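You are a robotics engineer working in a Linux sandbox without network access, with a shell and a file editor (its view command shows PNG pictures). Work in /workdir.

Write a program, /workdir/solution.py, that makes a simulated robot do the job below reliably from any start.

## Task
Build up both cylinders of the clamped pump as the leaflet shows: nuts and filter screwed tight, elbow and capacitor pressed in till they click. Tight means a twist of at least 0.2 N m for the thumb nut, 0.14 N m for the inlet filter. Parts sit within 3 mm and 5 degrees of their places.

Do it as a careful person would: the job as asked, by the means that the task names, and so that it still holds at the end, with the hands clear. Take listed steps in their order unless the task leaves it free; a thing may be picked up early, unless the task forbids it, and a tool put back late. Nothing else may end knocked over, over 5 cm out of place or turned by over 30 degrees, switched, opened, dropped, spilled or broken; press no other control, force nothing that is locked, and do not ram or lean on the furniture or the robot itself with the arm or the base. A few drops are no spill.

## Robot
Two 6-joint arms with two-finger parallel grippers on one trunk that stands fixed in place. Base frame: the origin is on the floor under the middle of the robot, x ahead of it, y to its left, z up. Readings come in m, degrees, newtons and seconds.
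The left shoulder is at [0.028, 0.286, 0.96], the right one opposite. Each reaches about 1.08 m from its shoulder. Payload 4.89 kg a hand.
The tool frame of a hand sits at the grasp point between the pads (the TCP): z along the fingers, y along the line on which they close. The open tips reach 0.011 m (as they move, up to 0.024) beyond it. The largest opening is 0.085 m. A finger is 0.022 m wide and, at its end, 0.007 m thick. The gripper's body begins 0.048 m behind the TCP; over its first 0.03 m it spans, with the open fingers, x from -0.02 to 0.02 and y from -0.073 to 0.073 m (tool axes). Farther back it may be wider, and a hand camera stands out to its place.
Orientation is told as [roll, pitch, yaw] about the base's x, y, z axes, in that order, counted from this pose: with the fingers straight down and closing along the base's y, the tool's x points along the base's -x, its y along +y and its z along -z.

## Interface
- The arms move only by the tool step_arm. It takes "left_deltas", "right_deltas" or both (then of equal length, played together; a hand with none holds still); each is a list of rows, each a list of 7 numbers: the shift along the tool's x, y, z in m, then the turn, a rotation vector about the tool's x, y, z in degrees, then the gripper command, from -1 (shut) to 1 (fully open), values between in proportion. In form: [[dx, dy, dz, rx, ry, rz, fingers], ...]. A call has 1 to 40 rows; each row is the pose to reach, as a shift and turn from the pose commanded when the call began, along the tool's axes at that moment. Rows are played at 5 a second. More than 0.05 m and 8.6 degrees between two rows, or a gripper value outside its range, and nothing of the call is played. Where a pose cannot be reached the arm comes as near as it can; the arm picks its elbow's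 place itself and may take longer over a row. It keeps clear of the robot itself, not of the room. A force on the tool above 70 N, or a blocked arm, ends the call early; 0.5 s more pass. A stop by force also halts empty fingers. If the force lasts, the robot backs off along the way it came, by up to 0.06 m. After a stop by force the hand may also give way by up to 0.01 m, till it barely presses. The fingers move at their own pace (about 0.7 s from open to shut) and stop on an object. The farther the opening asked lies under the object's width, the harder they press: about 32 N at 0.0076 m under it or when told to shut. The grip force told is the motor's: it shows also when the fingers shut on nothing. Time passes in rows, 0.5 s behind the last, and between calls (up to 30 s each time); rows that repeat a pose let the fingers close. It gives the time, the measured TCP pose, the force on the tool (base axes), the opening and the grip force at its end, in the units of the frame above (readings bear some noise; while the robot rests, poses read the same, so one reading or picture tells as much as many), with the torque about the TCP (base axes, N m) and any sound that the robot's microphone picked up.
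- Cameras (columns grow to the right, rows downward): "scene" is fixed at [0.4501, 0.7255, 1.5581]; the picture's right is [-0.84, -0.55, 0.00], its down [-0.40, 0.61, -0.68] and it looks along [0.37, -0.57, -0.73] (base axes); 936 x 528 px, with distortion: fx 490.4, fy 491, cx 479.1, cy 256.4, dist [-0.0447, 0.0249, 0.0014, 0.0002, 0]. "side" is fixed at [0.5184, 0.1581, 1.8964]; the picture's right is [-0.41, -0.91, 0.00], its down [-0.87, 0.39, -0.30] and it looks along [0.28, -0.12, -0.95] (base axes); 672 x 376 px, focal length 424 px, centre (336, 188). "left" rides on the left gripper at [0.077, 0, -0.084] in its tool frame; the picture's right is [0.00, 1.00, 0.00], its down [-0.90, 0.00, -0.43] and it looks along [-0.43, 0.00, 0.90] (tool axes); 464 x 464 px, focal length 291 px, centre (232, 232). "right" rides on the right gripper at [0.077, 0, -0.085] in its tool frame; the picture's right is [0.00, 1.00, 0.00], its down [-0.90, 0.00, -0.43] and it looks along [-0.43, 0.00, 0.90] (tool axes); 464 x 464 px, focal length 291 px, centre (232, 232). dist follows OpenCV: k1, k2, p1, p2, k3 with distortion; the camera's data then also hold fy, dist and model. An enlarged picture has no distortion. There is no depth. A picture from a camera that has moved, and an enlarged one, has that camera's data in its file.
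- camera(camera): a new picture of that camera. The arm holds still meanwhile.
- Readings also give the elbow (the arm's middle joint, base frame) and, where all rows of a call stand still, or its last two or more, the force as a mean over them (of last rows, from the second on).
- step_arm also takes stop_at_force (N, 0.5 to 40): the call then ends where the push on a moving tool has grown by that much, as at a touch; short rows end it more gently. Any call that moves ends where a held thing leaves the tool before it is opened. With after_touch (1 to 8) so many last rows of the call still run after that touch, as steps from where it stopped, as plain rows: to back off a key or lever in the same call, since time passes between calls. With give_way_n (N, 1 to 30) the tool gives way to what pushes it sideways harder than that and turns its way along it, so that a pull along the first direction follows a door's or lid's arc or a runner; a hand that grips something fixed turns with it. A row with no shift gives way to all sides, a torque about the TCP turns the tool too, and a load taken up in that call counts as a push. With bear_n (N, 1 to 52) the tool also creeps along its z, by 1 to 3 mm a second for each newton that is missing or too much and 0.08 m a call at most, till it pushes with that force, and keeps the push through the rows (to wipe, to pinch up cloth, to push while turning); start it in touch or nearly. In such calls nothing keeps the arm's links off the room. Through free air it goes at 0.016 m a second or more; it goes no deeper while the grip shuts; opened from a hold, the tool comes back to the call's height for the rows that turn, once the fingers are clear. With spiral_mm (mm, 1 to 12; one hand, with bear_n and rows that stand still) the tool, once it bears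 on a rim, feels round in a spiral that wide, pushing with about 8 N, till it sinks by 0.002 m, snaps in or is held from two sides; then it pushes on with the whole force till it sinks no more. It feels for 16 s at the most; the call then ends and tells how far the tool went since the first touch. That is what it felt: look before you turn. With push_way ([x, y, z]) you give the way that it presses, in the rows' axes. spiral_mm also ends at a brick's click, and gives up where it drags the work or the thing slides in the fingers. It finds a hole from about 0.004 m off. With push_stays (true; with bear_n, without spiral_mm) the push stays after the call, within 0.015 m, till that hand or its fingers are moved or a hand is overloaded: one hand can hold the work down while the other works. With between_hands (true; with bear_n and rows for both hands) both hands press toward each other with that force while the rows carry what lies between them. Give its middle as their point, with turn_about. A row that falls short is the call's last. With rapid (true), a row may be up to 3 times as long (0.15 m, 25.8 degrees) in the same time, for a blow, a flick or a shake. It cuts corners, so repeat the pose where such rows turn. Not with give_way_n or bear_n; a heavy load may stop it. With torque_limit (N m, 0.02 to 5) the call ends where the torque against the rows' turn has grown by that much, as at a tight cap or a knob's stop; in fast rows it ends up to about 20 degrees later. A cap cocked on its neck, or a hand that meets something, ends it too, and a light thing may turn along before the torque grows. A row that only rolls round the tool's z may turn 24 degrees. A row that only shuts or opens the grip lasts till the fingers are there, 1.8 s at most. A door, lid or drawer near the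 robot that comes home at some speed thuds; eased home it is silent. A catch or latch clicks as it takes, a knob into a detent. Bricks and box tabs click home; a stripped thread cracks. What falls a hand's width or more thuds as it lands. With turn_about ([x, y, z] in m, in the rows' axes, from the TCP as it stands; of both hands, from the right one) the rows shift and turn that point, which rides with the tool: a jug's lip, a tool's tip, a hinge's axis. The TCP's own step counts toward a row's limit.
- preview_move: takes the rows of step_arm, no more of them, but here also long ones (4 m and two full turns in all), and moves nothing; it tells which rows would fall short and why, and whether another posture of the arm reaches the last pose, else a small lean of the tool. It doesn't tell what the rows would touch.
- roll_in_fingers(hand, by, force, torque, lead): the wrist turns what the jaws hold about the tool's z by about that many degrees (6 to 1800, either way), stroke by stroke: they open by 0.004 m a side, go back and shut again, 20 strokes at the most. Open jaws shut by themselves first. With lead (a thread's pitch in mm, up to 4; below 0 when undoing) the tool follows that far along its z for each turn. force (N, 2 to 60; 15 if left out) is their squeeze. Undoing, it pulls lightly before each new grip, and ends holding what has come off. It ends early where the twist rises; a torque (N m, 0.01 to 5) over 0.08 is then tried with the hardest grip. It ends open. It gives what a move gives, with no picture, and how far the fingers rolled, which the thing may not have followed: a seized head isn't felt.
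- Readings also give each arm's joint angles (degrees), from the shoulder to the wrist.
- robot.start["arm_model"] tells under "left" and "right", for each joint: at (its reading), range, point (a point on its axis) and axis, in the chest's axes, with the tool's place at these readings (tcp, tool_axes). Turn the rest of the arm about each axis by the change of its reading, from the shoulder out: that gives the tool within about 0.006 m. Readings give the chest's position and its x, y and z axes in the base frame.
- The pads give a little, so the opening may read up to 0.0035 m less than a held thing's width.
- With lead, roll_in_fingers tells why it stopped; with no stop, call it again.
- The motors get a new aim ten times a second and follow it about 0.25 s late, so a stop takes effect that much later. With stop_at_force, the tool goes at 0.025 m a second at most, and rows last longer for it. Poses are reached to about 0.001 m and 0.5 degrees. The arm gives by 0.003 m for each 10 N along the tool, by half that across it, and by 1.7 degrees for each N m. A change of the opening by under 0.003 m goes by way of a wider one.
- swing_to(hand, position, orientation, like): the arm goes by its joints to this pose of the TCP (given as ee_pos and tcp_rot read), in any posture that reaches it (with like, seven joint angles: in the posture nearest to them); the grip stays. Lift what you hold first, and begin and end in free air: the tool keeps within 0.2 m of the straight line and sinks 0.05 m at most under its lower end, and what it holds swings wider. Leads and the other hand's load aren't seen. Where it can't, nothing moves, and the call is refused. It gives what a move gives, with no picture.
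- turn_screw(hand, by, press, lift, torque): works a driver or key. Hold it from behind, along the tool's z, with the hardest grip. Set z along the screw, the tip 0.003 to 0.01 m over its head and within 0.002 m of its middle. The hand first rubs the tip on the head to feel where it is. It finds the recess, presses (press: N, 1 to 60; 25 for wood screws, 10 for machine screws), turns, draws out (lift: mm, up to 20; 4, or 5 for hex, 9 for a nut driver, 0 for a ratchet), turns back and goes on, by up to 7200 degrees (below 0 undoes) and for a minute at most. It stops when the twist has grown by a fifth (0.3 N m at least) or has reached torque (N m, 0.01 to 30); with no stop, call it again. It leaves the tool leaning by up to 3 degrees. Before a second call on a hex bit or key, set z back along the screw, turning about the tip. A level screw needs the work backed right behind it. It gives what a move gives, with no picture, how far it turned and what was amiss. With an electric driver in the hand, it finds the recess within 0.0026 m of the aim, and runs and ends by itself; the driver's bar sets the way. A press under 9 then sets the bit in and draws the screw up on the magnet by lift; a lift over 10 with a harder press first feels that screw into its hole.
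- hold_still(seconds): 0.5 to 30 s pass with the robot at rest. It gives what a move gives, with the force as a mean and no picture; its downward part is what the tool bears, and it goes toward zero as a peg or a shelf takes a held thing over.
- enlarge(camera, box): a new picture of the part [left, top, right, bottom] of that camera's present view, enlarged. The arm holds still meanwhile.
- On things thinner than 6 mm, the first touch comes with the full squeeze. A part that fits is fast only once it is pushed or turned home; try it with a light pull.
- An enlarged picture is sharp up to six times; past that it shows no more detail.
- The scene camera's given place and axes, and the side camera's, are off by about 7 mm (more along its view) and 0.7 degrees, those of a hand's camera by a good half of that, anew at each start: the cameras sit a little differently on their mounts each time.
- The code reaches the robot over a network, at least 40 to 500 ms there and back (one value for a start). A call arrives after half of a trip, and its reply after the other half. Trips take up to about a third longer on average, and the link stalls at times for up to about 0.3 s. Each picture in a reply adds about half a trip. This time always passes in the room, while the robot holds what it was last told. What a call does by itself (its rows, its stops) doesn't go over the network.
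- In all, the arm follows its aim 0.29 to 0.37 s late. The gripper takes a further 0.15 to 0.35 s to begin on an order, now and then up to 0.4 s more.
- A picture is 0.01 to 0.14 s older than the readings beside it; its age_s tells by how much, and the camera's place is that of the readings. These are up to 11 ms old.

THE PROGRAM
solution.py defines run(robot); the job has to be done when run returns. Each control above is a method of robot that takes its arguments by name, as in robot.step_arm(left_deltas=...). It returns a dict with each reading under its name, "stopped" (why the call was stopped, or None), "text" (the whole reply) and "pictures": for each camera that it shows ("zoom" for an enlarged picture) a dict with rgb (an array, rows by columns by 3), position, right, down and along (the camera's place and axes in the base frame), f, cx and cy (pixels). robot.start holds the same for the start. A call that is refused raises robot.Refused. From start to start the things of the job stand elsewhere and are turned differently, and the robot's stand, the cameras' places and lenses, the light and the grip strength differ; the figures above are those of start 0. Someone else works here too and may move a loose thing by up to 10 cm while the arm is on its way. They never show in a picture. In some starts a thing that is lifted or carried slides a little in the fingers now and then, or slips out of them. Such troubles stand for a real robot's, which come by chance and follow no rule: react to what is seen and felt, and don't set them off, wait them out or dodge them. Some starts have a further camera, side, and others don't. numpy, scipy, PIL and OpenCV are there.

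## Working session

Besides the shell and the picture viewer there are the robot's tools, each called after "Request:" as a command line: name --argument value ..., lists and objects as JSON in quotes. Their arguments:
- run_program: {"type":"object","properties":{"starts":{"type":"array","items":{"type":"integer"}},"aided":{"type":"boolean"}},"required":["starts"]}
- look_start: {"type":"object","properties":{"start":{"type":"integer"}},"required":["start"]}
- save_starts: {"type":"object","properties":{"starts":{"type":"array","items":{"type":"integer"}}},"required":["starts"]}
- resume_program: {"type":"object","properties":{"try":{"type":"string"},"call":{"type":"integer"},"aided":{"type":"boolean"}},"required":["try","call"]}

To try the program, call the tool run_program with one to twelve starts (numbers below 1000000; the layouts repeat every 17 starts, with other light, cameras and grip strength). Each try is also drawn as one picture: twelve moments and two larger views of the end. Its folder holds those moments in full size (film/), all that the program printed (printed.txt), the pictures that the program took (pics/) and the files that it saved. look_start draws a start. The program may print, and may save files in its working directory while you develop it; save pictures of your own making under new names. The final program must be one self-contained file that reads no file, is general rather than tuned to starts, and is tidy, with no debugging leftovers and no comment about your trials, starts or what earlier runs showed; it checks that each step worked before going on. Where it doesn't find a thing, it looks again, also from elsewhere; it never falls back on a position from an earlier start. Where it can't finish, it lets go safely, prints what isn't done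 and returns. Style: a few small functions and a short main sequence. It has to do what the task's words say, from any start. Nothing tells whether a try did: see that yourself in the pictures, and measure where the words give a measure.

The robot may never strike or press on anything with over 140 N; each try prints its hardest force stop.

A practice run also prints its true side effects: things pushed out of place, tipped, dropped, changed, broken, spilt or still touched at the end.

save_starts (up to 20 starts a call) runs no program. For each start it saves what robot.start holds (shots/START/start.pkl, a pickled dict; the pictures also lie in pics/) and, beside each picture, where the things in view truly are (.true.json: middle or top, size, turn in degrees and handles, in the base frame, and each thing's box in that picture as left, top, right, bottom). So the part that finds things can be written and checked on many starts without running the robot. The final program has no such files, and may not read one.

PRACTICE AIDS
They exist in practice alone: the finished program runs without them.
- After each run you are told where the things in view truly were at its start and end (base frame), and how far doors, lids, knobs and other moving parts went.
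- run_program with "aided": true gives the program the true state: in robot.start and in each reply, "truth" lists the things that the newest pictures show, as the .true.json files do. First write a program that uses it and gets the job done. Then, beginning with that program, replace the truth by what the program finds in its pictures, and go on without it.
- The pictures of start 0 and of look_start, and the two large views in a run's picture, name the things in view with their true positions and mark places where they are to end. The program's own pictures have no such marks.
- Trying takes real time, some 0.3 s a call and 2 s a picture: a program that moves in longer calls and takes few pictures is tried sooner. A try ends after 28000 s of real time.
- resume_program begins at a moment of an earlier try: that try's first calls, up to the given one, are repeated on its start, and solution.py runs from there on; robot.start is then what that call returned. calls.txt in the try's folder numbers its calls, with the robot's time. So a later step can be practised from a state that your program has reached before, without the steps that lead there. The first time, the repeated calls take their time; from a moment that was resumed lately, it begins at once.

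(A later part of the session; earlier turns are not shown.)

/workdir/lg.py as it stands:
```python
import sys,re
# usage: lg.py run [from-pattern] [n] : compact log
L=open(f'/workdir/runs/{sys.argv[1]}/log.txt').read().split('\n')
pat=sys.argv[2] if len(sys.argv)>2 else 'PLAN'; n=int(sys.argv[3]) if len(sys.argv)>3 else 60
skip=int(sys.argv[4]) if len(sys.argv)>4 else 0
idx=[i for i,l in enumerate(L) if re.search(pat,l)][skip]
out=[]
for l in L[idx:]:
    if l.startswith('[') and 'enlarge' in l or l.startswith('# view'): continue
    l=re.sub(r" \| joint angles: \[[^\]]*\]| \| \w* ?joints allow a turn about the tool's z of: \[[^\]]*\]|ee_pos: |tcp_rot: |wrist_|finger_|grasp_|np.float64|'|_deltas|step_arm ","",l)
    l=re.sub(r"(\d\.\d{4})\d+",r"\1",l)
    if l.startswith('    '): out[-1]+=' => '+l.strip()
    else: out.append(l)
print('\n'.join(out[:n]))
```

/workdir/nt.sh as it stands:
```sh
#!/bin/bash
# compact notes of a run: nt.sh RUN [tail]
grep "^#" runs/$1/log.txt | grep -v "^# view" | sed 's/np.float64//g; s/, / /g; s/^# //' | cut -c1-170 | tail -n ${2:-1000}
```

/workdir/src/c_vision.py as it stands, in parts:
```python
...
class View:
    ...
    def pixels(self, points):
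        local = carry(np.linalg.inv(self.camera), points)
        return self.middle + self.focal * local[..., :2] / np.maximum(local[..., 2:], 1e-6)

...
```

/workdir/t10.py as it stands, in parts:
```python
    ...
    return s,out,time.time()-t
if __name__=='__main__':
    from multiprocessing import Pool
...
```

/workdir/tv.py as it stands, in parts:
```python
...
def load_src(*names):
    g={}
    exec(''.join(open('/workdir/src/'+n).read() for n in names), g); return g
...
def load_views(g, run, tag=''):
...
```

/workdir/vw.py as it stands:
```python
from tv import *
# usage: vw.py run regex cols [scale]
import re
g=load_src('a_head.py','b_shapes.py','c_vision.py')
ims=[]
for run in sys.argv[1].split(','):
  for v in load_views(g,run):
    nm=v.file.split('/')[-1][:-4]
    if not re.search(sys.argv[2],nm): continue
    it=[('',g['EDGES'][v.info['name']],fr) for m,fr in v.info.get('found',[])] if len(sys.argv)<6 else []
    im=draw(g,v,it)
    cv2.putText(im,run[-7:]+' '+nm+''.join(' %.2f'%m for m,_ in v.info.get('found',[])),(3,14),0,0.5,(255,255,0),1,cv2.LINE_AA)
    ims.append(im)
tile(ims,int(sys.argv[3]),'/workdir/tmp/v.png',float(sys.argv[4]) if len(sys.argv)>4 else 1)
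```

Request:
run_program --starts '[1,2,3,4,6,7]' --aided true

```text
start 1: the program crashed; ended at 98 s after 40 calls; force stops 0; side effects: none; picture: runs/018_start1/film.png
truly, at the start (base frame, m): short sleeve middle [0.947, 0.301, 0.737], turned 165.0 degrees; ported valve plate middle [0.647, 0.641, 0.73], turned 139.0 degrees; valve reed middle [0.852, 0.602, 0.742], turned -89.0 degrees; reed keeper middle [0.853, 0.554, 0.744], turned -89.0 degrees; head gasket middle [0.85, 0.674, 0.742], turned -89.0 degrees; inlet head middle [0.596, 0.476, 0.733], turned -65.0 degrees; short sleeve middle [0.919, 0.199, 0.737], turned -174.0 degrees; ported valve plate middle [0.678, 0.089, 0.73], turned -69.0 degrees; valve reed middle [0.838, 0.009, 0.742], turned -91.0 degrees; reed keeper middle [0.839, 0.057, 0.744], turned -91.0 degrees; head gasket middle [0.837, -0.062, 0.742], turned -91.0 degrees; outlet head middle [0.63, -0.136, 0.733], turned 180.0 degrees; cross pipe middle [0.647, 0.202, 0.74], turned -39.0 degrees; thumb nut middle [0.738, 0.691, 0.726], turned 11.0 degrees; thumb nut middle [0.549, 0.375, 0.726], turned -154.0 degrees; thumb nut middle [0.688, 0.513, 0.726], turned 132.0 degrees
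truly, at the end (base frame, m): short sleeve middle [0.947, 0.301, 0.737], turned 165.0 degrees; ported valve plate middle [0.647, 0.641, 0.73], turned 139.0 degrees; valve reed middle [0.852, 0.602, 0.742], turned -89.0 degrees; reed keeper middle [0.853, 0.554, 0.744], turned -89.0 degrees; head gasket middle [0.85, 0.674, 0.742], turned -89.0 degrees; inlet head middle [0.596, 0.476, 0.733], turned -65.0 degrees; short sleeve middle [0.919, 0.199, 0.737], turned -174.0 degrees; ported valve plate middle [0.678, 0.089, 0.73], turned -69.0 degrees; valve reed middle [0.838, 0.009, 0.742], turned -91.0 degrees; reed keeper middle [0.839, 0.057, 0.744], turned -91.0 degrees; head gasket middle [0.837, -0.062, 0.742], turned -91.0 degrees; outlet head middle [0.63, -0.136, 0.733], turned 180.0 degrees; cross pipe middle [0.647, 0.202, 0.74], turned -39.0 degrees; thumb nut middle [0.738, 0.691, 0.726], turned 11.0 degrees; thumb nut middle [0.549, 0.375, 0.726], turned -154.0 degrees; thumb nut middle [0.688, 0.513, 0.726], turned 132.0 degrees
Traceback (most recent call last):
  File "solution.py", line 1238, in run
    touch(bench, arm, carry(arm.pump, (0, arm.side * CYLINDER, PISTON)))
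    ~~~~~^^^^^^^^^^^^^^^^^^^^^^^^^^^^^^^^^^^^^^^^^^^^^^^^^^^^^^^^^^^^^^^
  File "solution.py", line 1220, in touch
    bench.travel(arm, raised(tool, 0.06))
    ~~~~~~~~~~~~^^^^^^^^^^^^^^^^^^^^^^^^^
  File "solution.py", line 615, in travel
    self.hop(arm, goal)
    ~~~~~~~~^^^^^^^^^^^
  File "solution.py", line 619, in hop
    arm.go(*ways, goal)
    ~~~~~~^^^^^^^^^^^^^
  File "solution.py", line 534, in go
    raise Trouble(f"the {self.name} arm did not arrive ({stopped})")
<run_path>.Trouble: the right arm did not arrive (None)

start 2: the program crashed; ended at 82 s after 41 calls; force stops 0; side effects: none; picture: runs/018_start2/film.png
truly, at the start (base frame, m): short sleeve middle [0.755, -0.006, 0.737], turned -122.0 degrees; ported valve plate middle [0.637, -0.034, 0.73], turned -85.0 degrees; valve reed middle [0.881, 0.051, 0.742], turned -86.0 degrees; reed keeper middle [0.884, 0.003, 0.744], turned -86.0 degrees; head gasket middle [0.876, 0.122, 0.742], turned -86.0 degrees; inlet head middle [0.663, 0.141, 0.733], turned -98.0 degrees; short sleeve middle [0.671, -0.448, 0.737], turned 40.0 degrees; ported valve plate middle [0.659, -0.579, 0.73], turned 29.0 degrees; valve reed middle [0.866, -0.548, 0.742], turned -86.0 degrees; reed keeper middle [0.862, -0.5, 0.744], turned -86.0 degrees; head gasket middle [0.871, -0.62, 0.742], turned -86.0 degrees; outlet head middle [0.725, -0.693, 0.733], turned -123.0 degrees; cross pipe middle [0.92, -0.172, 0.74], turned 65.0 degrees; thumb nut middle [0.655, -0.118, 0.726], turned 106.0 degrees; thumb nut middle [0.645, -0.327, 0.726], turned -95.0 degrees; thumb nut middle [0.962, -0.293, 0.726], turned 4.0 degrees
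truly, at the end (base frame, m): short sleeve middle [0.755, -0.006, 0.737], turned -122.0 degrees; ported valve plate middle [0.637, -0.034, 0.73], turned -85.0 degrees; valve reed middle [0.881, 0.051, 0.742], turned -86.0 degrees; reed keeper middle [0.884, 0.003, 0.744], turned -86.0 degrees; head gasket middle [0.876, 0.122, 0.742], turned -86.0 degrees; inlet head middle [0.663, 0.141, 0.733], turned -98.0 degrees; short sleeve middle [0.671, -0.448, 0.737], turned 40.0 degrees; ported valve plate middle [0.659, -0.579, 0.73], turned 29.0 degrees; valve reed middle [0.866, -0.548, 0.742], turned -86.0 degrees; reed keeper middle [0.862, -0.5, 0.744], turned -86.0 degrees; head gasket middle [0.871, -0.62, 0.742], turned -86.0 degrees; outlet head middle [0.725, -0.693, 0.733], turned -123.0 degrees; cross pipe middle [0.92, -0.172, 0.74], turned 65.0 degrees; thumb nut middle [0.655, -0.118, 0.726], turned 106.0 degrees; thumb nut middle [0.645, -0.327, 0.726], turned -95.0 degrees; thumb nut middle [0.962, -0.293, 0.726], turned 4.0 degrees
Traceback (most recent call last):
  File "solution.py", line 1238, in run
    touch(bench, arm, carry(arm.pump, (0, arm.side * CYLINDER, PISTON)))
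    ~~~~~^^^^^^^^^^^^^^^^^^^^^^^^^^^^^^^^^^^^^^^^^^^^^^^^^^^^^^^^^^^^^^^
  File "solution.py", line 1220, in touch
    bench.travel(arm, raised(tool, 0.06))
    ~~~~~~~~~~~~^^^^^^^^^^^^^^^^^^^^^^^^^
  File "solution.py", line 615, in travel
    self.hop(arm, goal)
    ~~~~~~~~^^^^^^^^^^^
  File "solution.py", line 619, in hop
    arm.go(*ways, goal)
    ~~~~~~^^^^^^^^^^^^^
  File "solution.py", line 534, in go
    raise Trouble(f"the {self.name} arm did not arrive ({stopped})")
<run_path>.Trouble: the left arm did not arrive (None)

start 3: the program ran to its end; ended at 793 s after 380 calls; force stops 0; side effects: none; picture: runs/018_start3/film.png
truly, at the start (base frame, m): short sleeve middle [0.64, -0.093, 0.737], turned -121.0 degrees; ported valve plate middle [0.814, 0.451, 0.73], turned 50.0 degrees; valve reed middle [0.854, 0.226, 0.742], turned -85.0 degrees; reed keeper middle [0.858, 0.179, 0.744], turned -85.0 degrees; head gasket middle [0.848, 0.298, 0.742], turned -85.0 degrees; inlet head middle [0.693, 0.426, 0.733], turned -63.0 degrees; short sleeve middle [0.99, -0.131, 0.737], turned 174.0 degrees; ported valve plate middle [0.741, -0.279, 0.73], turned -156.0 degrees; valve reed middle [0.875, -0.338, 0.742], turned -90.0 degrees; reed keeper middle [0.875, -0.29, 0.744], turned -90.0 degrees; head gasket middle [0.875, -0.41, 0.742], turned -90.0 degrees; outlet head middle [0.69, -0.45, 0.733], turned -39.0 degrees; cross pipe middle [1.048, -0.413, 0.74], turned -117.0 degrees; thumb nut middle [0.649, 0.047, 0.726], turned 131.0 degrees; thumb nut middle [0.628, 0.263, 0.726], turned -155.0 degrees; thumb nut middle [0.646, -0.358, 0.726], turned -105.0 degrees
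truly, at the end (base frame, m): short sleeve middle [0.634, -0.603, 0.737], turned -176.0 degrees; ported valve plate middle [0.976, 0.414, 0.73], turned 131.0 degrees; valve reed middle [0.939, 0.499, 0.721], turned 60.0 degrees; reed keeper middle [0.75, 0.554, 0.723], turned 60.0 degrees; head gasket middle [0.668, 0.349, 0.735], turned -34.0 degrees; inlet head middle [0.699, 0.414, 0.733], turned -65.0 degrees; short sleeve middle [0.699, -0.259, 0.745], turned -91.0 degrees; ported valve plate middle [0.681, 0.185, 0.73], turned -61.0 degrees; valve reed middle [0.875, -0.338, 0.742], turned -90.0 degrees; reed keeper middle [0.732, -0.51, 0.723], turned -13.0 degrees; head gasket middle [0.875, -0.41, 0.742], turned -90.0 degrees; outlet head middle [0.75, -0.258, 0.763], turned -83.0 degrees; cross pipe middle [0.821, -0.553, 0.727], turned 95.0 degrees; thumb nut middle [0.649, 0.047, 0.726], turned 131.0 degrees; thumb nut middle [0.701, 0.281, 0.726], turned -145.0 degrees; thumb nut middle [0.646, -0.358, 0.726], turned -105.0 degrees

start 4: the program ran to its end; ended at 753 s after 390 calls; force stops 0; side effects: top plate0 on the floor; top head1 on the floor; top capacitor on the floor; top head1 was dropped, not set down; top head0 was dropped, not set down; top plate0 was dropped, not set down; picture: runs/018_start4/film.png
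truly, at the start (base frame, m): short sleeve middle [0.631, 0.079, 0.737], turned -151.0 degrees; ported valve plate middle [0.716, 0.173, 0.73], turned 73.0 degrees; valve reed middle [0.894, 0.244, 0.742], turned -88.0 degrees; reed keeper middle [0.896, 0.196, 0.744], turned -88.0 degrees; head gasket middle [0.891, 0.316, 0.742], turned -88.0 degrees; inlet head middle [0.681, 0.425, 0.733], turned 29.0 degrees; short sleeve middle [0.724, -0.242, 0.737], turned -119.0 degrees; ported valve plate middle [0.658, -0.349, 0.73], turned -178.0 degrees; valve reed middle [0.875, -0.338, 0.742], turned -90.0 degrees; reed keeper middle [0.875, -0.29, 0.744], turned -90.0 degrees; head gasket middle [0.875, -0.41, 0.742], turned -90.0 degrees; outlet head middle [0.678, -0.489, 0.733], turned 14.0 degrees; cross pipe middle [1.035, -0.227, 0.74], turned 89.0 degrees; thumb nut middle [0.751, 0.307, 0.726], turned -63.0 degrees; thumb nut middle [0.667, -0.072, 0.726], turned 161.0 degrees; thumb nut middle [0.64, -0.01, 0.726], turned 31.0 degrees
truly, at the end (base frame, m): short sleeve middle [0.68, -0.201, 0.745], turned 104.0 degrees; ported valve plate middle [-0.085, -0.361, 0.01], turned 98.0 degrees; valve reed middle [0.894, 0.244, 0.742], turned -88.0 degrees; reed keeper middle [0.937, 0.121, 0.735], turned -16.0 degrees; head gasket middle [0.891, 0.316, 0.742], turned -88.0 degrees; inlet head middle [0.626, 0.366, 0.733], turned 100.0 degrees; short sleeve middle [0.764, -0.268, 0.737], turned -106.0 degrees; ported valve plate middle [0.79, -0.634, 0.73], turned -132.0 degrees; valve reed middle [0.88, -0.481, 0.721], turned -92.0 degrees; reed keeper middle [0.686, -0.623, 0.723], turned -120.0 degrees; head gasket middle [0.72, -0.313, 0.73], turned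 -144.0 degrees; outlet head middle [0.592, -0.321, 0.012], turned 170.0 degrees; cross pipe middle [0.834, -0.528, 0.727], turned -105.0 degrees; thumb nut middle [0.78, 0.42, 0.726], turned 112.0 degrees; thumb nut middle [0.667, -0.072, 0.726], turned 161.0 degrees; thumb nut middle [0.643, -0.605, 0.726], turned 89.0 degrees

start 6: the program crashed; ended at 76 s after 41 calls; force stops 0; side effects: none; picture: runs/018_start6/film.png
truly, at the start (base frame, m): short sleeve middle [0.475, 0.511, 0.737], turned -60.0 degrees; ported valve plate middle [0.302, 0.59, 0.73], turned -127.0 degrees; valve reed middle [0.537, 0.703, 0.742], turned -53.0 degrees; reed keeper middle [0.566, 0.664, 0.744], turned -53.0 degrees; head gasket middle [0.493, 0.76, 0.742], turned -53.0 degrees; inlet head middle [0.278, 0.733, 0.733], turned -111.0 degrees; short sleeve middle [0.974, 0.494, 0.737], turned -141.0 degrees; ported valve plate middle [0.585, 0.276, 0.73], turned 60.0 degrees; valve reed middle [0.905, 0.252, 0.742], turned -35.0 degrees; reed keeper middle [0.865, 0.28, 0.744], turned -35.0 degrees; head gasket middle [0.964, 0.211, 0.742], turned -35.0 degrees; outlet head middle [0.819, 0.159, 0.733], turned -134.0 degrees; cross pipe middle [0.838, 0.536, 0.74], turned -65.0 degrees; thumb nut middle [0.668, 0.58, 0.726], turned -63.0 degrees; thumb nut middle [0.35, 0.677, 0.726], turned 13.0 degrees; thumb nut middle [0.774, 0.511, 0.726], turned 173.0 degrees
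truly, at the end (base frame, m): short sleeve middle [0.475, 0.511, 0.737], turned -60.0 degrees; ported valve plate middle [0.302, 0.59, 0.73], turned -127.0 degrees; valve reed middle [0.537, 0.703, 0.742], turned -53.0 degrees; reed keeper middle [0.566, 0.664, 0.744], turned -53.0 degrees; head gasket middle [0.493, 0.76, 0.742], turned -53.0 degrees; inlet head middle [0.278, 0.733, 0.733], turned -111.0 degrees; short sleeve middle [0.974, 0.494, 0.737], turned -141.0 degrees; ported valve plate middle [0.585, 0.276, 0.73], turned 60.0 degrees; valve reed middle [0.905, 0.252, 0.742], turned -35.0 degrees; reed keeper middle [0.865, 0.28, 0.744], turned -35.0 degrees; head gasket middle [0.964, 0.211, 0.742], turned -35.0 degrees; outlet head middle [0.819, 0.159, 0.733], turned -134.0 degrees; cross pipe middle [0.838, 0.536, 0.74], turned -65.0 degrees; thumb nut middle [0.668, 0.58, 0.726], turned -63.0 degrees; thumb nut middle [0.35, 0.677, 0.726], turned 13.0 degrees; thumb nut middle [0.774, 0.511, 0.726], turned 173.0 degrees
Traceback (most recent call last):
  File "solution.py", line 1238, in run
    touch(bench, arm, carry(arm.pump, (0, arm.side * CYLINDER, PISTON)))
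    ~~~~~^^^^^^^^^^^^^^^^^^^^^^^^^^^^^^^^^^^^^^^^^^^^^^^^^^^^^^^^^^^^^^^
  File "solution.py", line 1220, in touch
    bench.travel(arm, raised(tool, 0.06))
    ~~~~~~~~~~~~^^^^^^^^^^^^^^^^^^^^^^^^^
  File "solution.py", line 615, in travel
    self.hop(arm, goal)
    ~~~~~~~~^^^^^^^^^^^
  File "solution.py", line 619, in hop
    arm.go(*ways, goal)
    ~~~~~~^^^^^^^^^^^^^
  File "solution.py", line 534, in go
    raise Trouble(f"the {self.name} arm did not arrive ({stopped})")
<run_path>.Trouble: the right arm did not arrive (None)

start 7: the program ran to its end; ended at 858 s after 402 calls; force stops 0; side effects: top plate1 was dropped, not set down; top plate0 was dropped, not set down; top head0 was dropped, not set down; top head1 was dropped, not set down; picture: runs/018_start7/film.png
truly, at the start (base frame, m): short sleeve middle [0.901, 0.154, 0.737], turned -66.0 degrees; ported valve plate middle [0.673, 0.558, 0.73], turned -176.0 degrees; valve reed middle [0.887, 0.439, 0.742], turned -94.0 degrees; reed keeper middle [0.883, 0.392, 0.744], turned -94.0 degrees; head gasket middle [0.892, 0.511, 0.742], turned -94.0 degrees; inlet head middle [0.725, 0.346, 0.733], turned 97.0 degrees; short sleeve middle [0.605, -0.064, 0.737], turned 70.0 degrees; ported valve plate middle [0.723, -0.137, 0.73], turned 29.0 degrees; valve reed middle [0.858, -0.192, 0.742], turned -93.0 degrees; reed keeper middle [0.861, -0.144, 0.744], turned -93.0 degrees; head gasket middle [0.854, -0.264, 0.742], turned -93.0 degrees; outlet head middle [0.667, -0.268, 0.733], turned -170.0 degrees; cross pipe middle [0.963, 0.043, 0.74], turned -156.0 degrees; thumb nut middle [0.617, 0.237, 0.726], turned 95.0 degrees; thumb nut middle [0.619, 0.386, 0.726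], turned 27.0 degrees; thumb nut middle [0.624, 0.021, 0.726], turned -23.0 degrees
truly, at the end (base frame, m): short sleeve middle [0.623, 0.166, 0.737], turned 74.0 degrees; ported valve plate middle [0.709, 0.675, 0.73], turned 122.0 degrees; valve reed middle [0.809, 0.619, 0.721], turned 49.0 degrees; reed keeper middle [0.644, 0.329, 0.723], turned -81.0 degrees; head gasket middle [0.649, 0.482, 0.721], turned 99.0 degrees; inlet head middle [0.842, 0.322, 0.744], turned -150.0 degrees; short sleeve middle [0.636, 0.713, 0.737], turned -98.0 degrees; ported valve plate middle [0.628, -0.172, 0.73], turned -166.0 degrees; valve reed middle [0.858, -0.192, 0.742], turned -93.0 degrees; reed keeper middle [0.732, -0.34, 0.723], turned 141.0 degrees; head gasket middle [0.854, -0.264, 0.742], turned -93.0 degrees; outlet head middle [0.797, -0.022, 0.733], turned -69.0 degrees; cross pipe middle [0.904, -0.369, 0.727], turned 151.0 degrees; thumb nut middle [0.617, 0.237, 0.726], turned 95.0 degrees; thumb nut middle [0.751, 0.748, 0.726], turned 41.0 degrees; thumb nut middle [0.624, 0.021, 0.726], turned -23.0 degrees
```

```bash
cd /workdir; for r in 1 2 6 3 4 7; do echo "== $r"; ./nt.sh 018_start$r | grep -E "^(pump|touch|DROP|TROUBLE)" | cut -c1-140; done; python vw.py 018_start3,018_start4,018_start7 "drop0" 8 0.5 x
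```

```text
== 1
pump left [0.7402 0.2997 0.7198] -0.1456
touch left [((151.3) (1.2)) ((151.1) (0.5)) ((151.1) (1.3))]
pump right [0.74 0.2999 0.72] 0.0421
== 2
pump right [0.7901 -0.2501 0.7196] -0.0707
touch right [((151.1) (0.7)) ((151.2) (0.3)) ((151.4) (1.5))]
pump left [0.7902 -0.2501 0.7196] -0.0599
== 6
pump left [0.6645 0.4524 0.7208] 45.0028
touch left [((151.1) (0.5)) ((151.1) (0.9)) ((151.3) (1.1))]
pump right [0.6644 0.4522 0.721] 45.045
== 3
pump left [0.79 -0.05 0.72] 0.0621
touch left [((151.2) (1.1)) ((151.3) (0.7)) ((151.2) (0.0))]
pump right [0.79 -0.05 0.7202] -0.0936
touch right [((151.0) (0.9)) ((151.2) (0.1)) ((151.3) (0.5))]
touch left [((0.1) (-0.3)) ((0.2) (0.1)) ((0.2) (1.2))]
touch right [((0.3) (0.0)) ((0.2) (0.6)) ((0.2) (0.7))]
DROP capacitor lean -50 []
DROP sleeve lean 75 [([9.0 -0.0 17.0] 0)]
DROP plate lean 50 [([58.0 32.0 10.0] 0)]
TROUBLE the inlet head could not be lifted
DROP inlet head lean None [([7.0 -12.0 13.0] 0)]
DROP nut lean 0 [([-1.0 -1.0 6.0] 0)]
DROP filter lean 50 []
DROP elbow lean 50 []
DROP keeper lean -75 [([15.0 -7.0 3.0] 0)]
DROP reed lean -50 [([66.0 -38.0 1.0] 180) ([-123.0 17.0 3.0] 0)]
DROP gasket lean 50 [([41.0 22.0 15.0] 17)]
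DROP pipe lean -75 [([-45.0 56.0 14.0] 125)]
DROP sleeve lean 75 [([49.0 -13.0 25.0] 90)]
DROP plate lean 50 [([82.0 9.0 10.0] 0)]
DROP outlet head lean 50 [([121.0 -38.0 22.0] 0) ([-4.0 114.0 43.0] 90)]
DROP nut lean 50 [([-123.0 143.0 6.0] 0)]
DROP keeper lean -50 [([41.0 36.0 3.0] 0)]
== 4
pump left [0.7899 -0.0504 0.7206] -0.0671
touch left [((151.3) (0.1)) ((151.1) (-0.2)) ((151.2) (0.6))]
pump right [0.7901 -0.0504 0.7202] 0.1467
touch right [((151.3) (0.4)) ((151.3) (0.5)) ((151.2) (1.2))]
touch left [((0.2) (0.1)) ((0.3) (0.4)) ((0.4) (0.5))]
touch right [((0.3) (0.8)) ((-0.0) (0.4)) ((0.1) (0.6))]
DROP capacitor lean -50 []
DROP sleeve lean 75 [([50.0 25.0 25.0] 90) ([94.0 -16.0 17.0] 0)]
TROUBLE the right arm did not arrive (stopped in row 11 (right hand): the held thing left the tool; the commanded pose is now the measured o
DROP plate lean None []
DROP inlet head lean 0 [([1.0 1.0 13.0] 0)]
DROP nut lean -75 [([5.0 -6.0 6.0] 0)]
DROP filter lean 0 []
DROP elbow lean 0 []
DROP keeper lean 0 [([1.0 2.0 3.0] 0)]
DROP reed lean -50 [([85.0 26.0 1.0] 0) ([-109.0 -116.0 3.0] 0)]
DROP gasket lean 0 [([-39.0 116.0 10.0] 162)]
DROP pipe lean -75 [([-21.0 57.0 7.0] 94)]
DROP sleeve lean 0 [([-85.0 66.0 25.0] 90) ([-1.0 -1.0 17.0] 0)]
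DROP plate lean 50 [([55.0 -63.0 10.0] 0)]
DROP outlet head lean 75 []
DROP nut lean 50 [([-167.0 -41.0 6.0] 180)]
TROUBLE the left arm did not arrive (stopped in row 3 (left hand): the held thing left the tool; the commanded pose is now the measured one)
DROP keeper lean None [([42.0 -79.0 15.0] 0)]
== 7
pump left [0.7902 0.1497 0.7202] -0.0015
touch left [((151.1) (0.6)) ((151.1) (1.2)) ((151.3) (0.2))]
pump right [0.7899 0.1497 0.721] 0.0291
touch right [((151.4) (0.7)) ((151.2) (0.0)) ((151.2) (0.2))]
touch left [((0.1) (-0.5)) ((0.1) (0.6)) ((0.2) (1.0))]
touch right [((0.4) (0.3)) ((0.3) (0.1)) ((0.1) (0.3))]
DROP capacitor lean 0 []
DROP sleeve lean -75 [([13.0 3.0 17.0] 0)]
DROP plate lean -50 [([-4.0 -39.0 10.0] 0)]
DROP inlet head lean 50 [([140.0 83.0 22.0] 0) ([90.0 -106.0 24.0] 171)]
DROP nut lean 0 [([-1.0 -1.0 6.0] 0)]
DROP filter lean -75 []
TROUBLE the fingers closed to 0.000 m on the elbow
DROP elbow lean None []
DROP keeper lean 75 [([18.0 3.0 3.0] 0)]
DROP reed lean -75 [([69.0 -43.0 1.0] 180)]
DROP gasket lean 0 [([-4.0 40.0 1.0] 180)]
DROP pipe lean 50 [([32.0 34.0 7.0] 94)]
DROP sleeve lean 0 [([-0.0 -1.0 17.0] 0)]
DROP plate lean 50 [([32.0 19.0 10.0] 0)]
DROP outlet head lean -75 [([42.0 15.0 13.0] 0)]
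DROP nut lean -50 []
DROP keeper lean -75 [([13.0 15.0 3.0] 0)]
```

View /workdir/tmp/v.png

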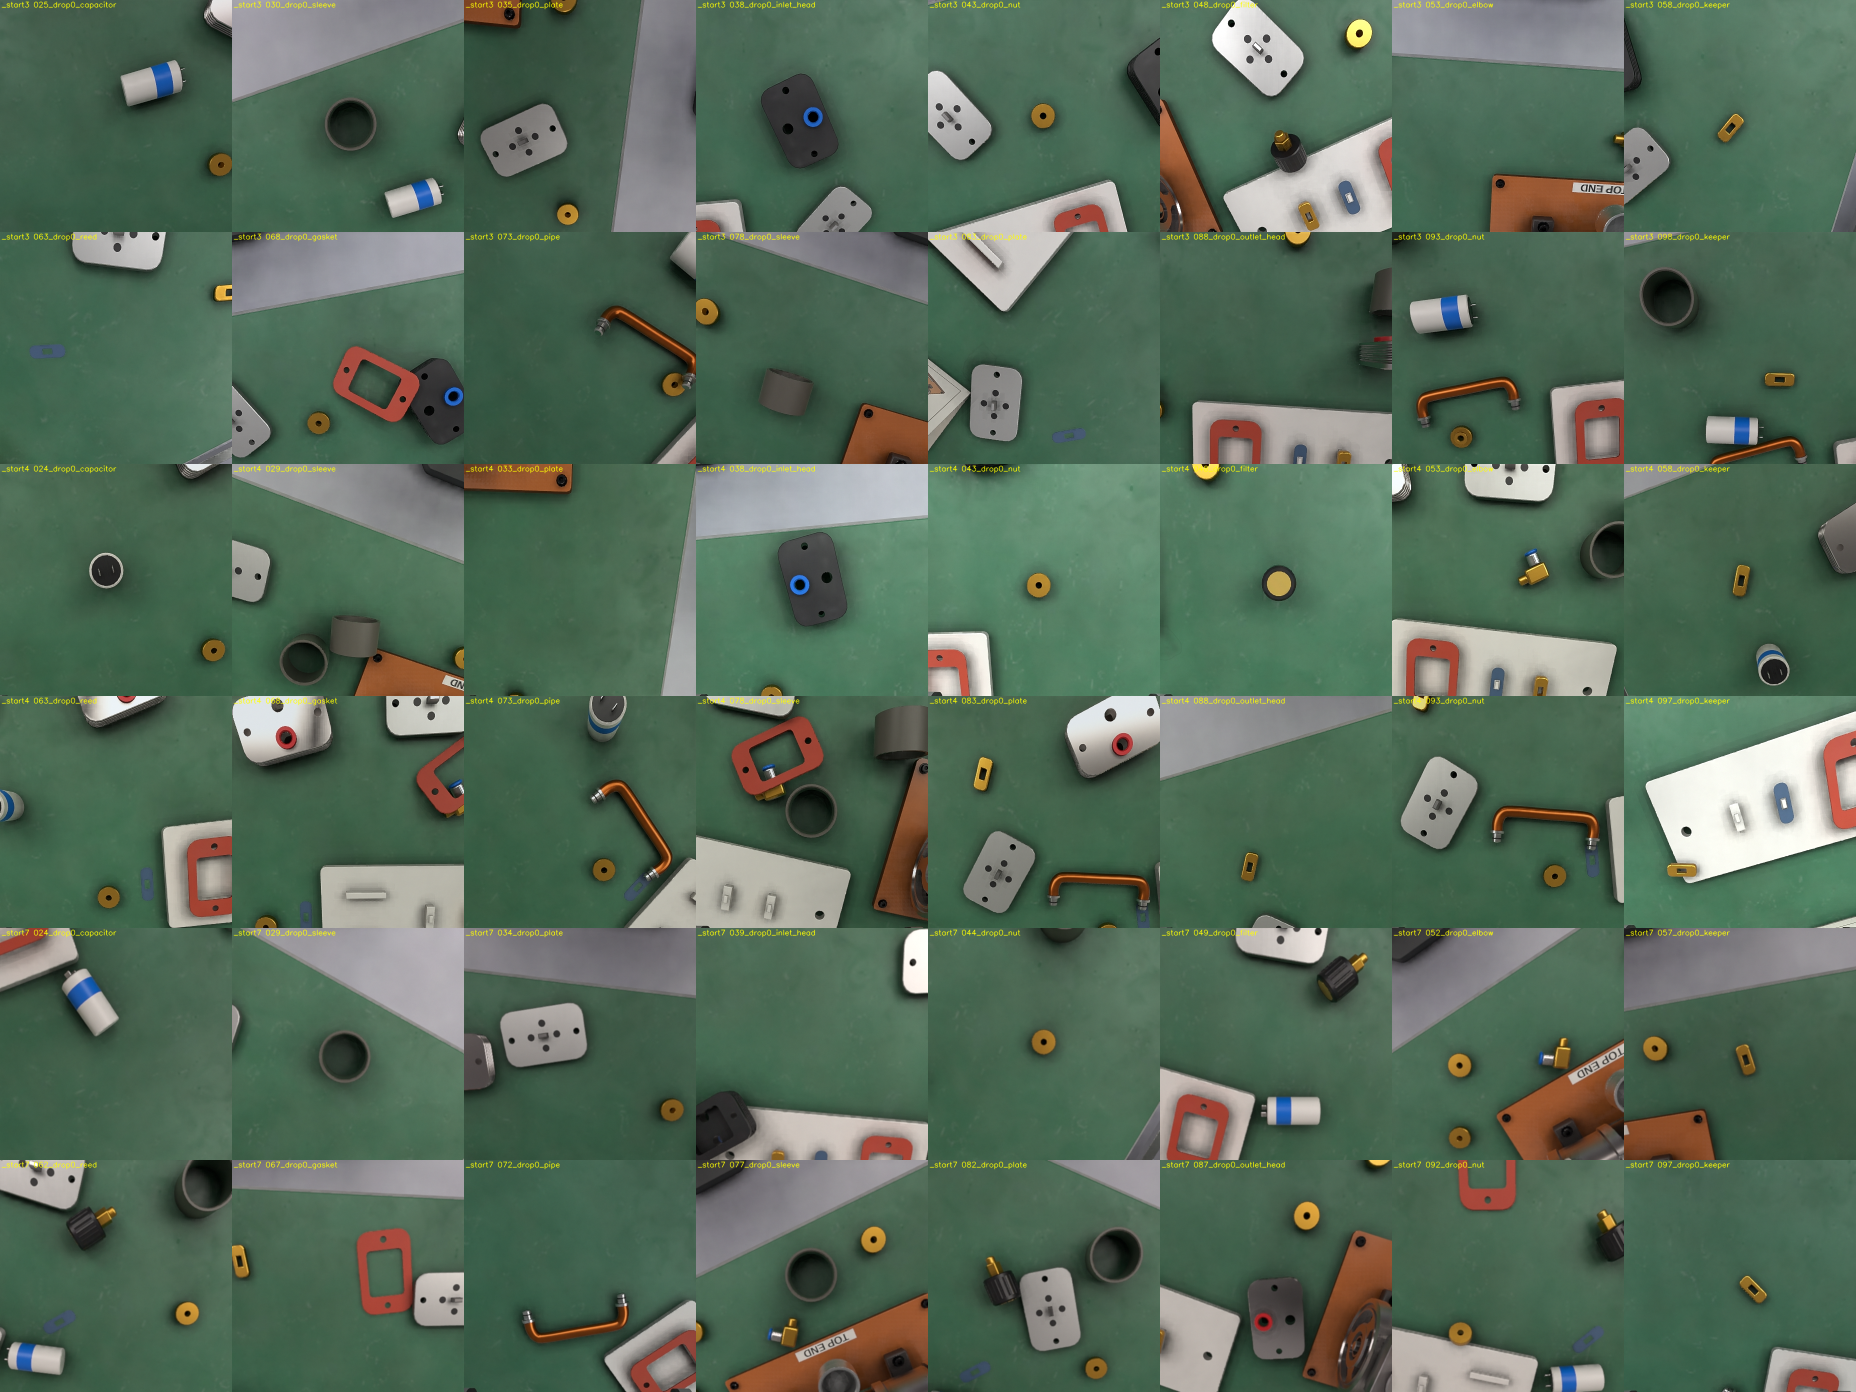

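```bash
cd /workdir && cat > rect.py <<'E'
from tv import *
g=load_src('a_head.py','b_shapes.py','c_vision.py')
def rect(run,num,px,z,half,yaw=0,S=440):
    v=[v for v in load_views(g,run,'%03d_'%num)][0]
    ray=v.camera[:3,:3]@np.r_[(np.array(px)-v.middle)/v.focal,1]
    c=v.camera[:3,3]+ray*((0.72+z*1e-3-v.camera[2,3])/ray[2])
    t=(np.arange(S)-S/2)/S*2*half*1e-3
    X,Y=np.meshgrid(t,-t)
    right=v.camera[:3,0]*(1,1,0); right/=np.linalg.norm(right); a=np.radians(yaw)
    up=np.cross([0,0,1],right); r2=np.cos(a)*right+np.sin(a)*up; u2=np.cross([0,0,1],r2)
    P=c+X[...,None]*r2+Y[...,None]*u2
    im=cv2.remap(v.rgb,v.pixels(P).astype(np.float32),None,cv2.INTER_CUBIC)
    im=np.clip((im/255.)**0.7*255,0,255).astype(np.uint8)
    step=5 if half<35 else 10
    for k in range(-(half//step)*step,half+1,step):
        p=int(S/2+k/half*S/2)
        for q in range(0,S,4): im[q,min(p,S-1)]=(255,255,0); im[min(p,S-1),q]=(255,255,0)
        if k%(2*step)==0:
            cv2.putText(im,str(k),(p,10),0,0.35,(255,255,255),1); cv2.putText(im,str(-k),(0,p),0,0.35,(255,255,255),1)
    return im
if __name__=='__main__':
    ims=[rect('018_start7',49,(360,100),14,32,35),rect('018_start4',53,(282,205),8,27,68),rect('018_start3',25,(305,165),15,38,15),
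         rect('018_start7',72,(222,318),7,68,8),rect('018_start3',93,(138,412),7,17),rect('018_start7',39,(50,385),26,55,25)]
    cv2.imwrite('tmp/v.png',np.vstack([np.hstack(ims[:3]),np.hstack(ims[3:])])[...,::-1])
E
OMP_NUM_THREADS=1 python rect.py; cp tmp/v.png tmp/v1.png; python vw.py 018_start3,018_start4,018_start7 "held_(nut|keeper|elbow|filter|plate)" 6 0.62 x
```

```text
(no output)
```

View /workdir/tmp/v1.png

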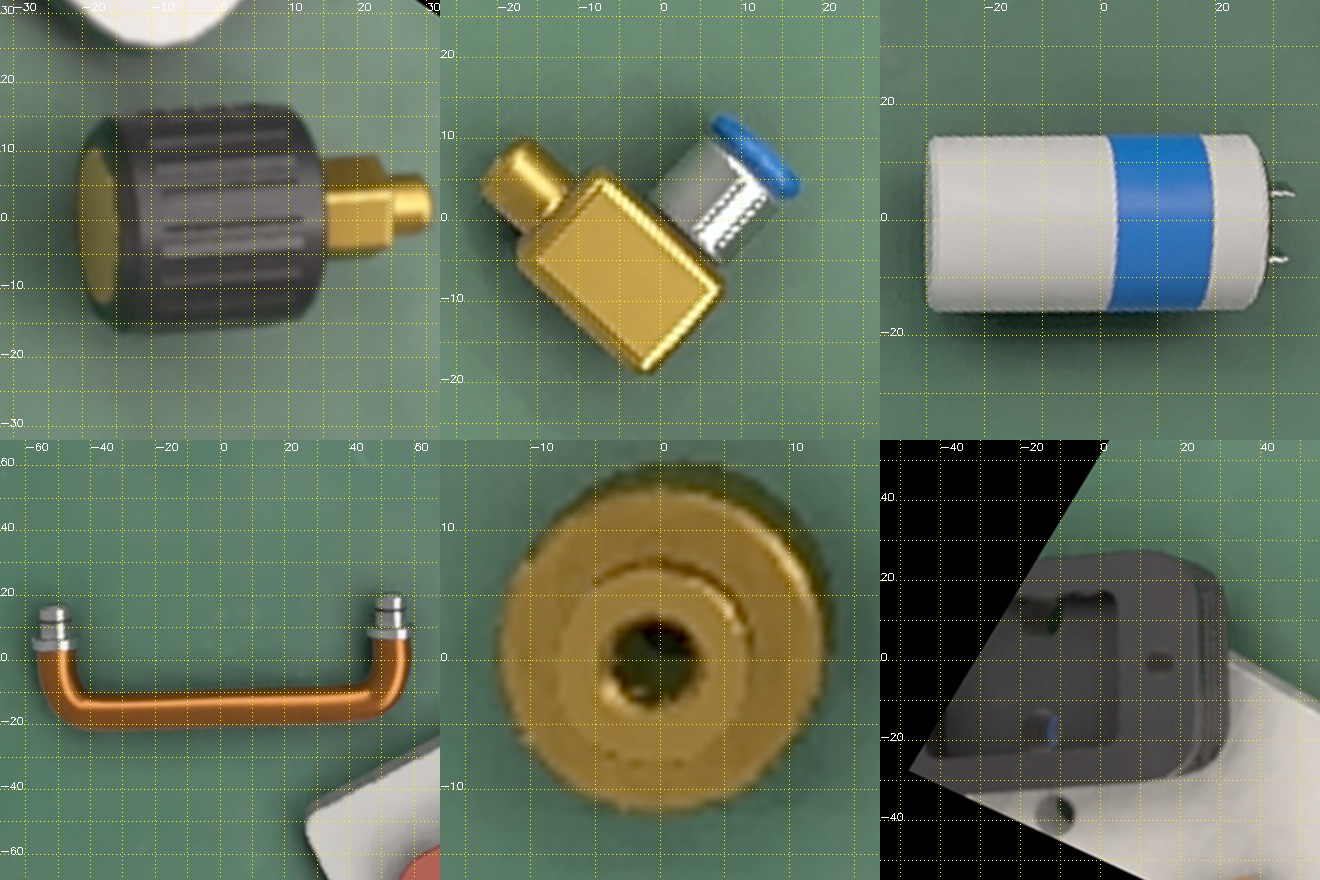

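```bash
cd /workdir && python lg.py 018_start7 "DROP filter" 14 | cut -c1-250;  python vw.py 018_start7 "05[0-4]" 5 0.7
```

```text
# DROP filter lean -75 []
[209] {left: 19 rows, last [0.4433, -0.2815, 0.0319, -13.0996, 24.4989, 41.4657, -0.4353]} => clock: 483.7 | [0.6276, 0.073, 0.8518] | [-0.1, 0.0, 6.1] | force: [-0.2, 1.0, 0.0] | torque: [0.0, -0.01, -0.03] | gap: 0.0239 | force: 0.0
# find elbow ((0.67), [1.0, 0.2, 0.0], (-0.2)) ((0.23), [-40.4, -4.1, -0.0], (-179.4))
[211] {left: 7 rows, last [-0.0017, 0.0009, 0.0686, -0.05, 0.0001, 0.2399, -0.4353]} => clock: 486.5 | [0.6318, 0.0773, 0.7826] | [-0.1, 0.0, 6.1] | force: [1.3, 0.0, 0.2] | torque: [0.02, 0.01, 0.0] | gap: 0.0239 | force: 0.1
[212] {left: 1 rows, last [0.0011, -0.0006, -0.0015, 0.0, 0.0, 0.0, -0.4353]} => clock: 487.5 | [0.6298, 0.0763, 0.7838] | [-0.2, -0.1, 6.1] | force: [0.1, -0.4, 0.2] | torque: [0.01, 0.02, 0.0] | gap: 0.0239 | force: 0.0
[213] {left: 7 rows, last [-0.001, 0.0001, 0.0207, 0.0, 0.0, 0.0, -0.4353], stop_at_force: 5} => clock: 489.7 | [0.6318, 0.0774, 0.7655] | [-0.2, 0.0, 6.1] | force: [-0.7, -0.2, 0.5] | torque: [0.01, -0.01, -0.01] | gap: 0.0239 | force: 0.0
[214] {left: 1 rows, last [-0.0, 0.0, -0.0, 0.0, -0.0, -0.0, -0.4353]} => clock: 490.8 | [0.6318, 0.0774, 0.7655] | [-0.2, 0.0, 6.1] | force: [0.3, 0.4, 0.6] | mean force: [0.04, 0.12, 0.1] | torque: [0.01, 0.02, 0.01] | gap: 0.0239 | force: 0.0
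[215] {left: 1 rows, last [0.0011, -0.0007, 0.0024, 0.0, 0.0, 0.0, -0.4353]} => clock: 491.8 | [0.6306, 0.0754, 0.7623] | [-0.2, -0.1, 6.1] | force: [0.1, -0.8, -0.1] | torque: [0.06, -0.01, -0.01] | gap: 0.0239 | force: 0.0
[216] {left: 1 rows, last [-0.0003, 0.0011, -0.0008, 0.0, 0.0, 0.0, -0.4353]} => clock: 492.8 | [0.6307, 0.0769, 0.7634] | [-0.2, 0.0, 6.1] | force: [0.6, 0.4, 0.3] | torque: [-0.03, 0.03, 0.04] | gap: 0.0239 | force: 0.0
[217] {left: 1 rows, last [0.0, -0.0, -0.0, 0.0, -0.0, -0.0, -1.0]} => clock: 494.2 | [0.6309, 0.0767, 0.7634] | [0.2, 0.1, 5.7] | force: [-0.2, -0.9, -0.3] | mean force: [0.2, 0.06, 0.15] | torque: [0.03, -0.05, -0.02] | gap: 0.0 | force: 23.7
# TROUBLE the fingers closed to 0.000 m on the elbow
[218] {left: 1 rows, last [0.0, -0.0, -0.0, 0.0, -0.0, -0.0, 1.0]} => clock: 496.2 | [0.6309, 0.0767, 0.7634] | [0.2, 0.1, 5.7] | force: [-0.7, -0.5, 0.3] | mean force: [0.13, -0.05, -0.04] | torque: [-0.01, -0.01, 0.03] | gap: 0.0853 | force: 0.1
[219] {left: 15 rows, last [-0.0487, -0.0341, -0.1639, -3.7605, 9.8602, 36.7609, 1.0]} => clock: 500.0 | [0.682, 0.0472, 0.9253] | [0.5, 10.4, -31.1] | force: [-0.1, -0.4, -0.5] | torque: [-0.01, 0.03, -0.02] | gap: 0.0853 | force: 0.1
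[221] {left: 16 rows, last [0.1365, 0.0359, 0.0364, 18.1004, -33.4299, -34.4644, 1.0]} => clock: 504.3 | [0.5797, 0.1505, 0.9158] | [-21.3, -17.0, 8.3] | force: [-0.3, 0.1, 0.8] | torque: [-0.01, 0.03, 0.01] | gap: 0.0853 | force: 0.0
```

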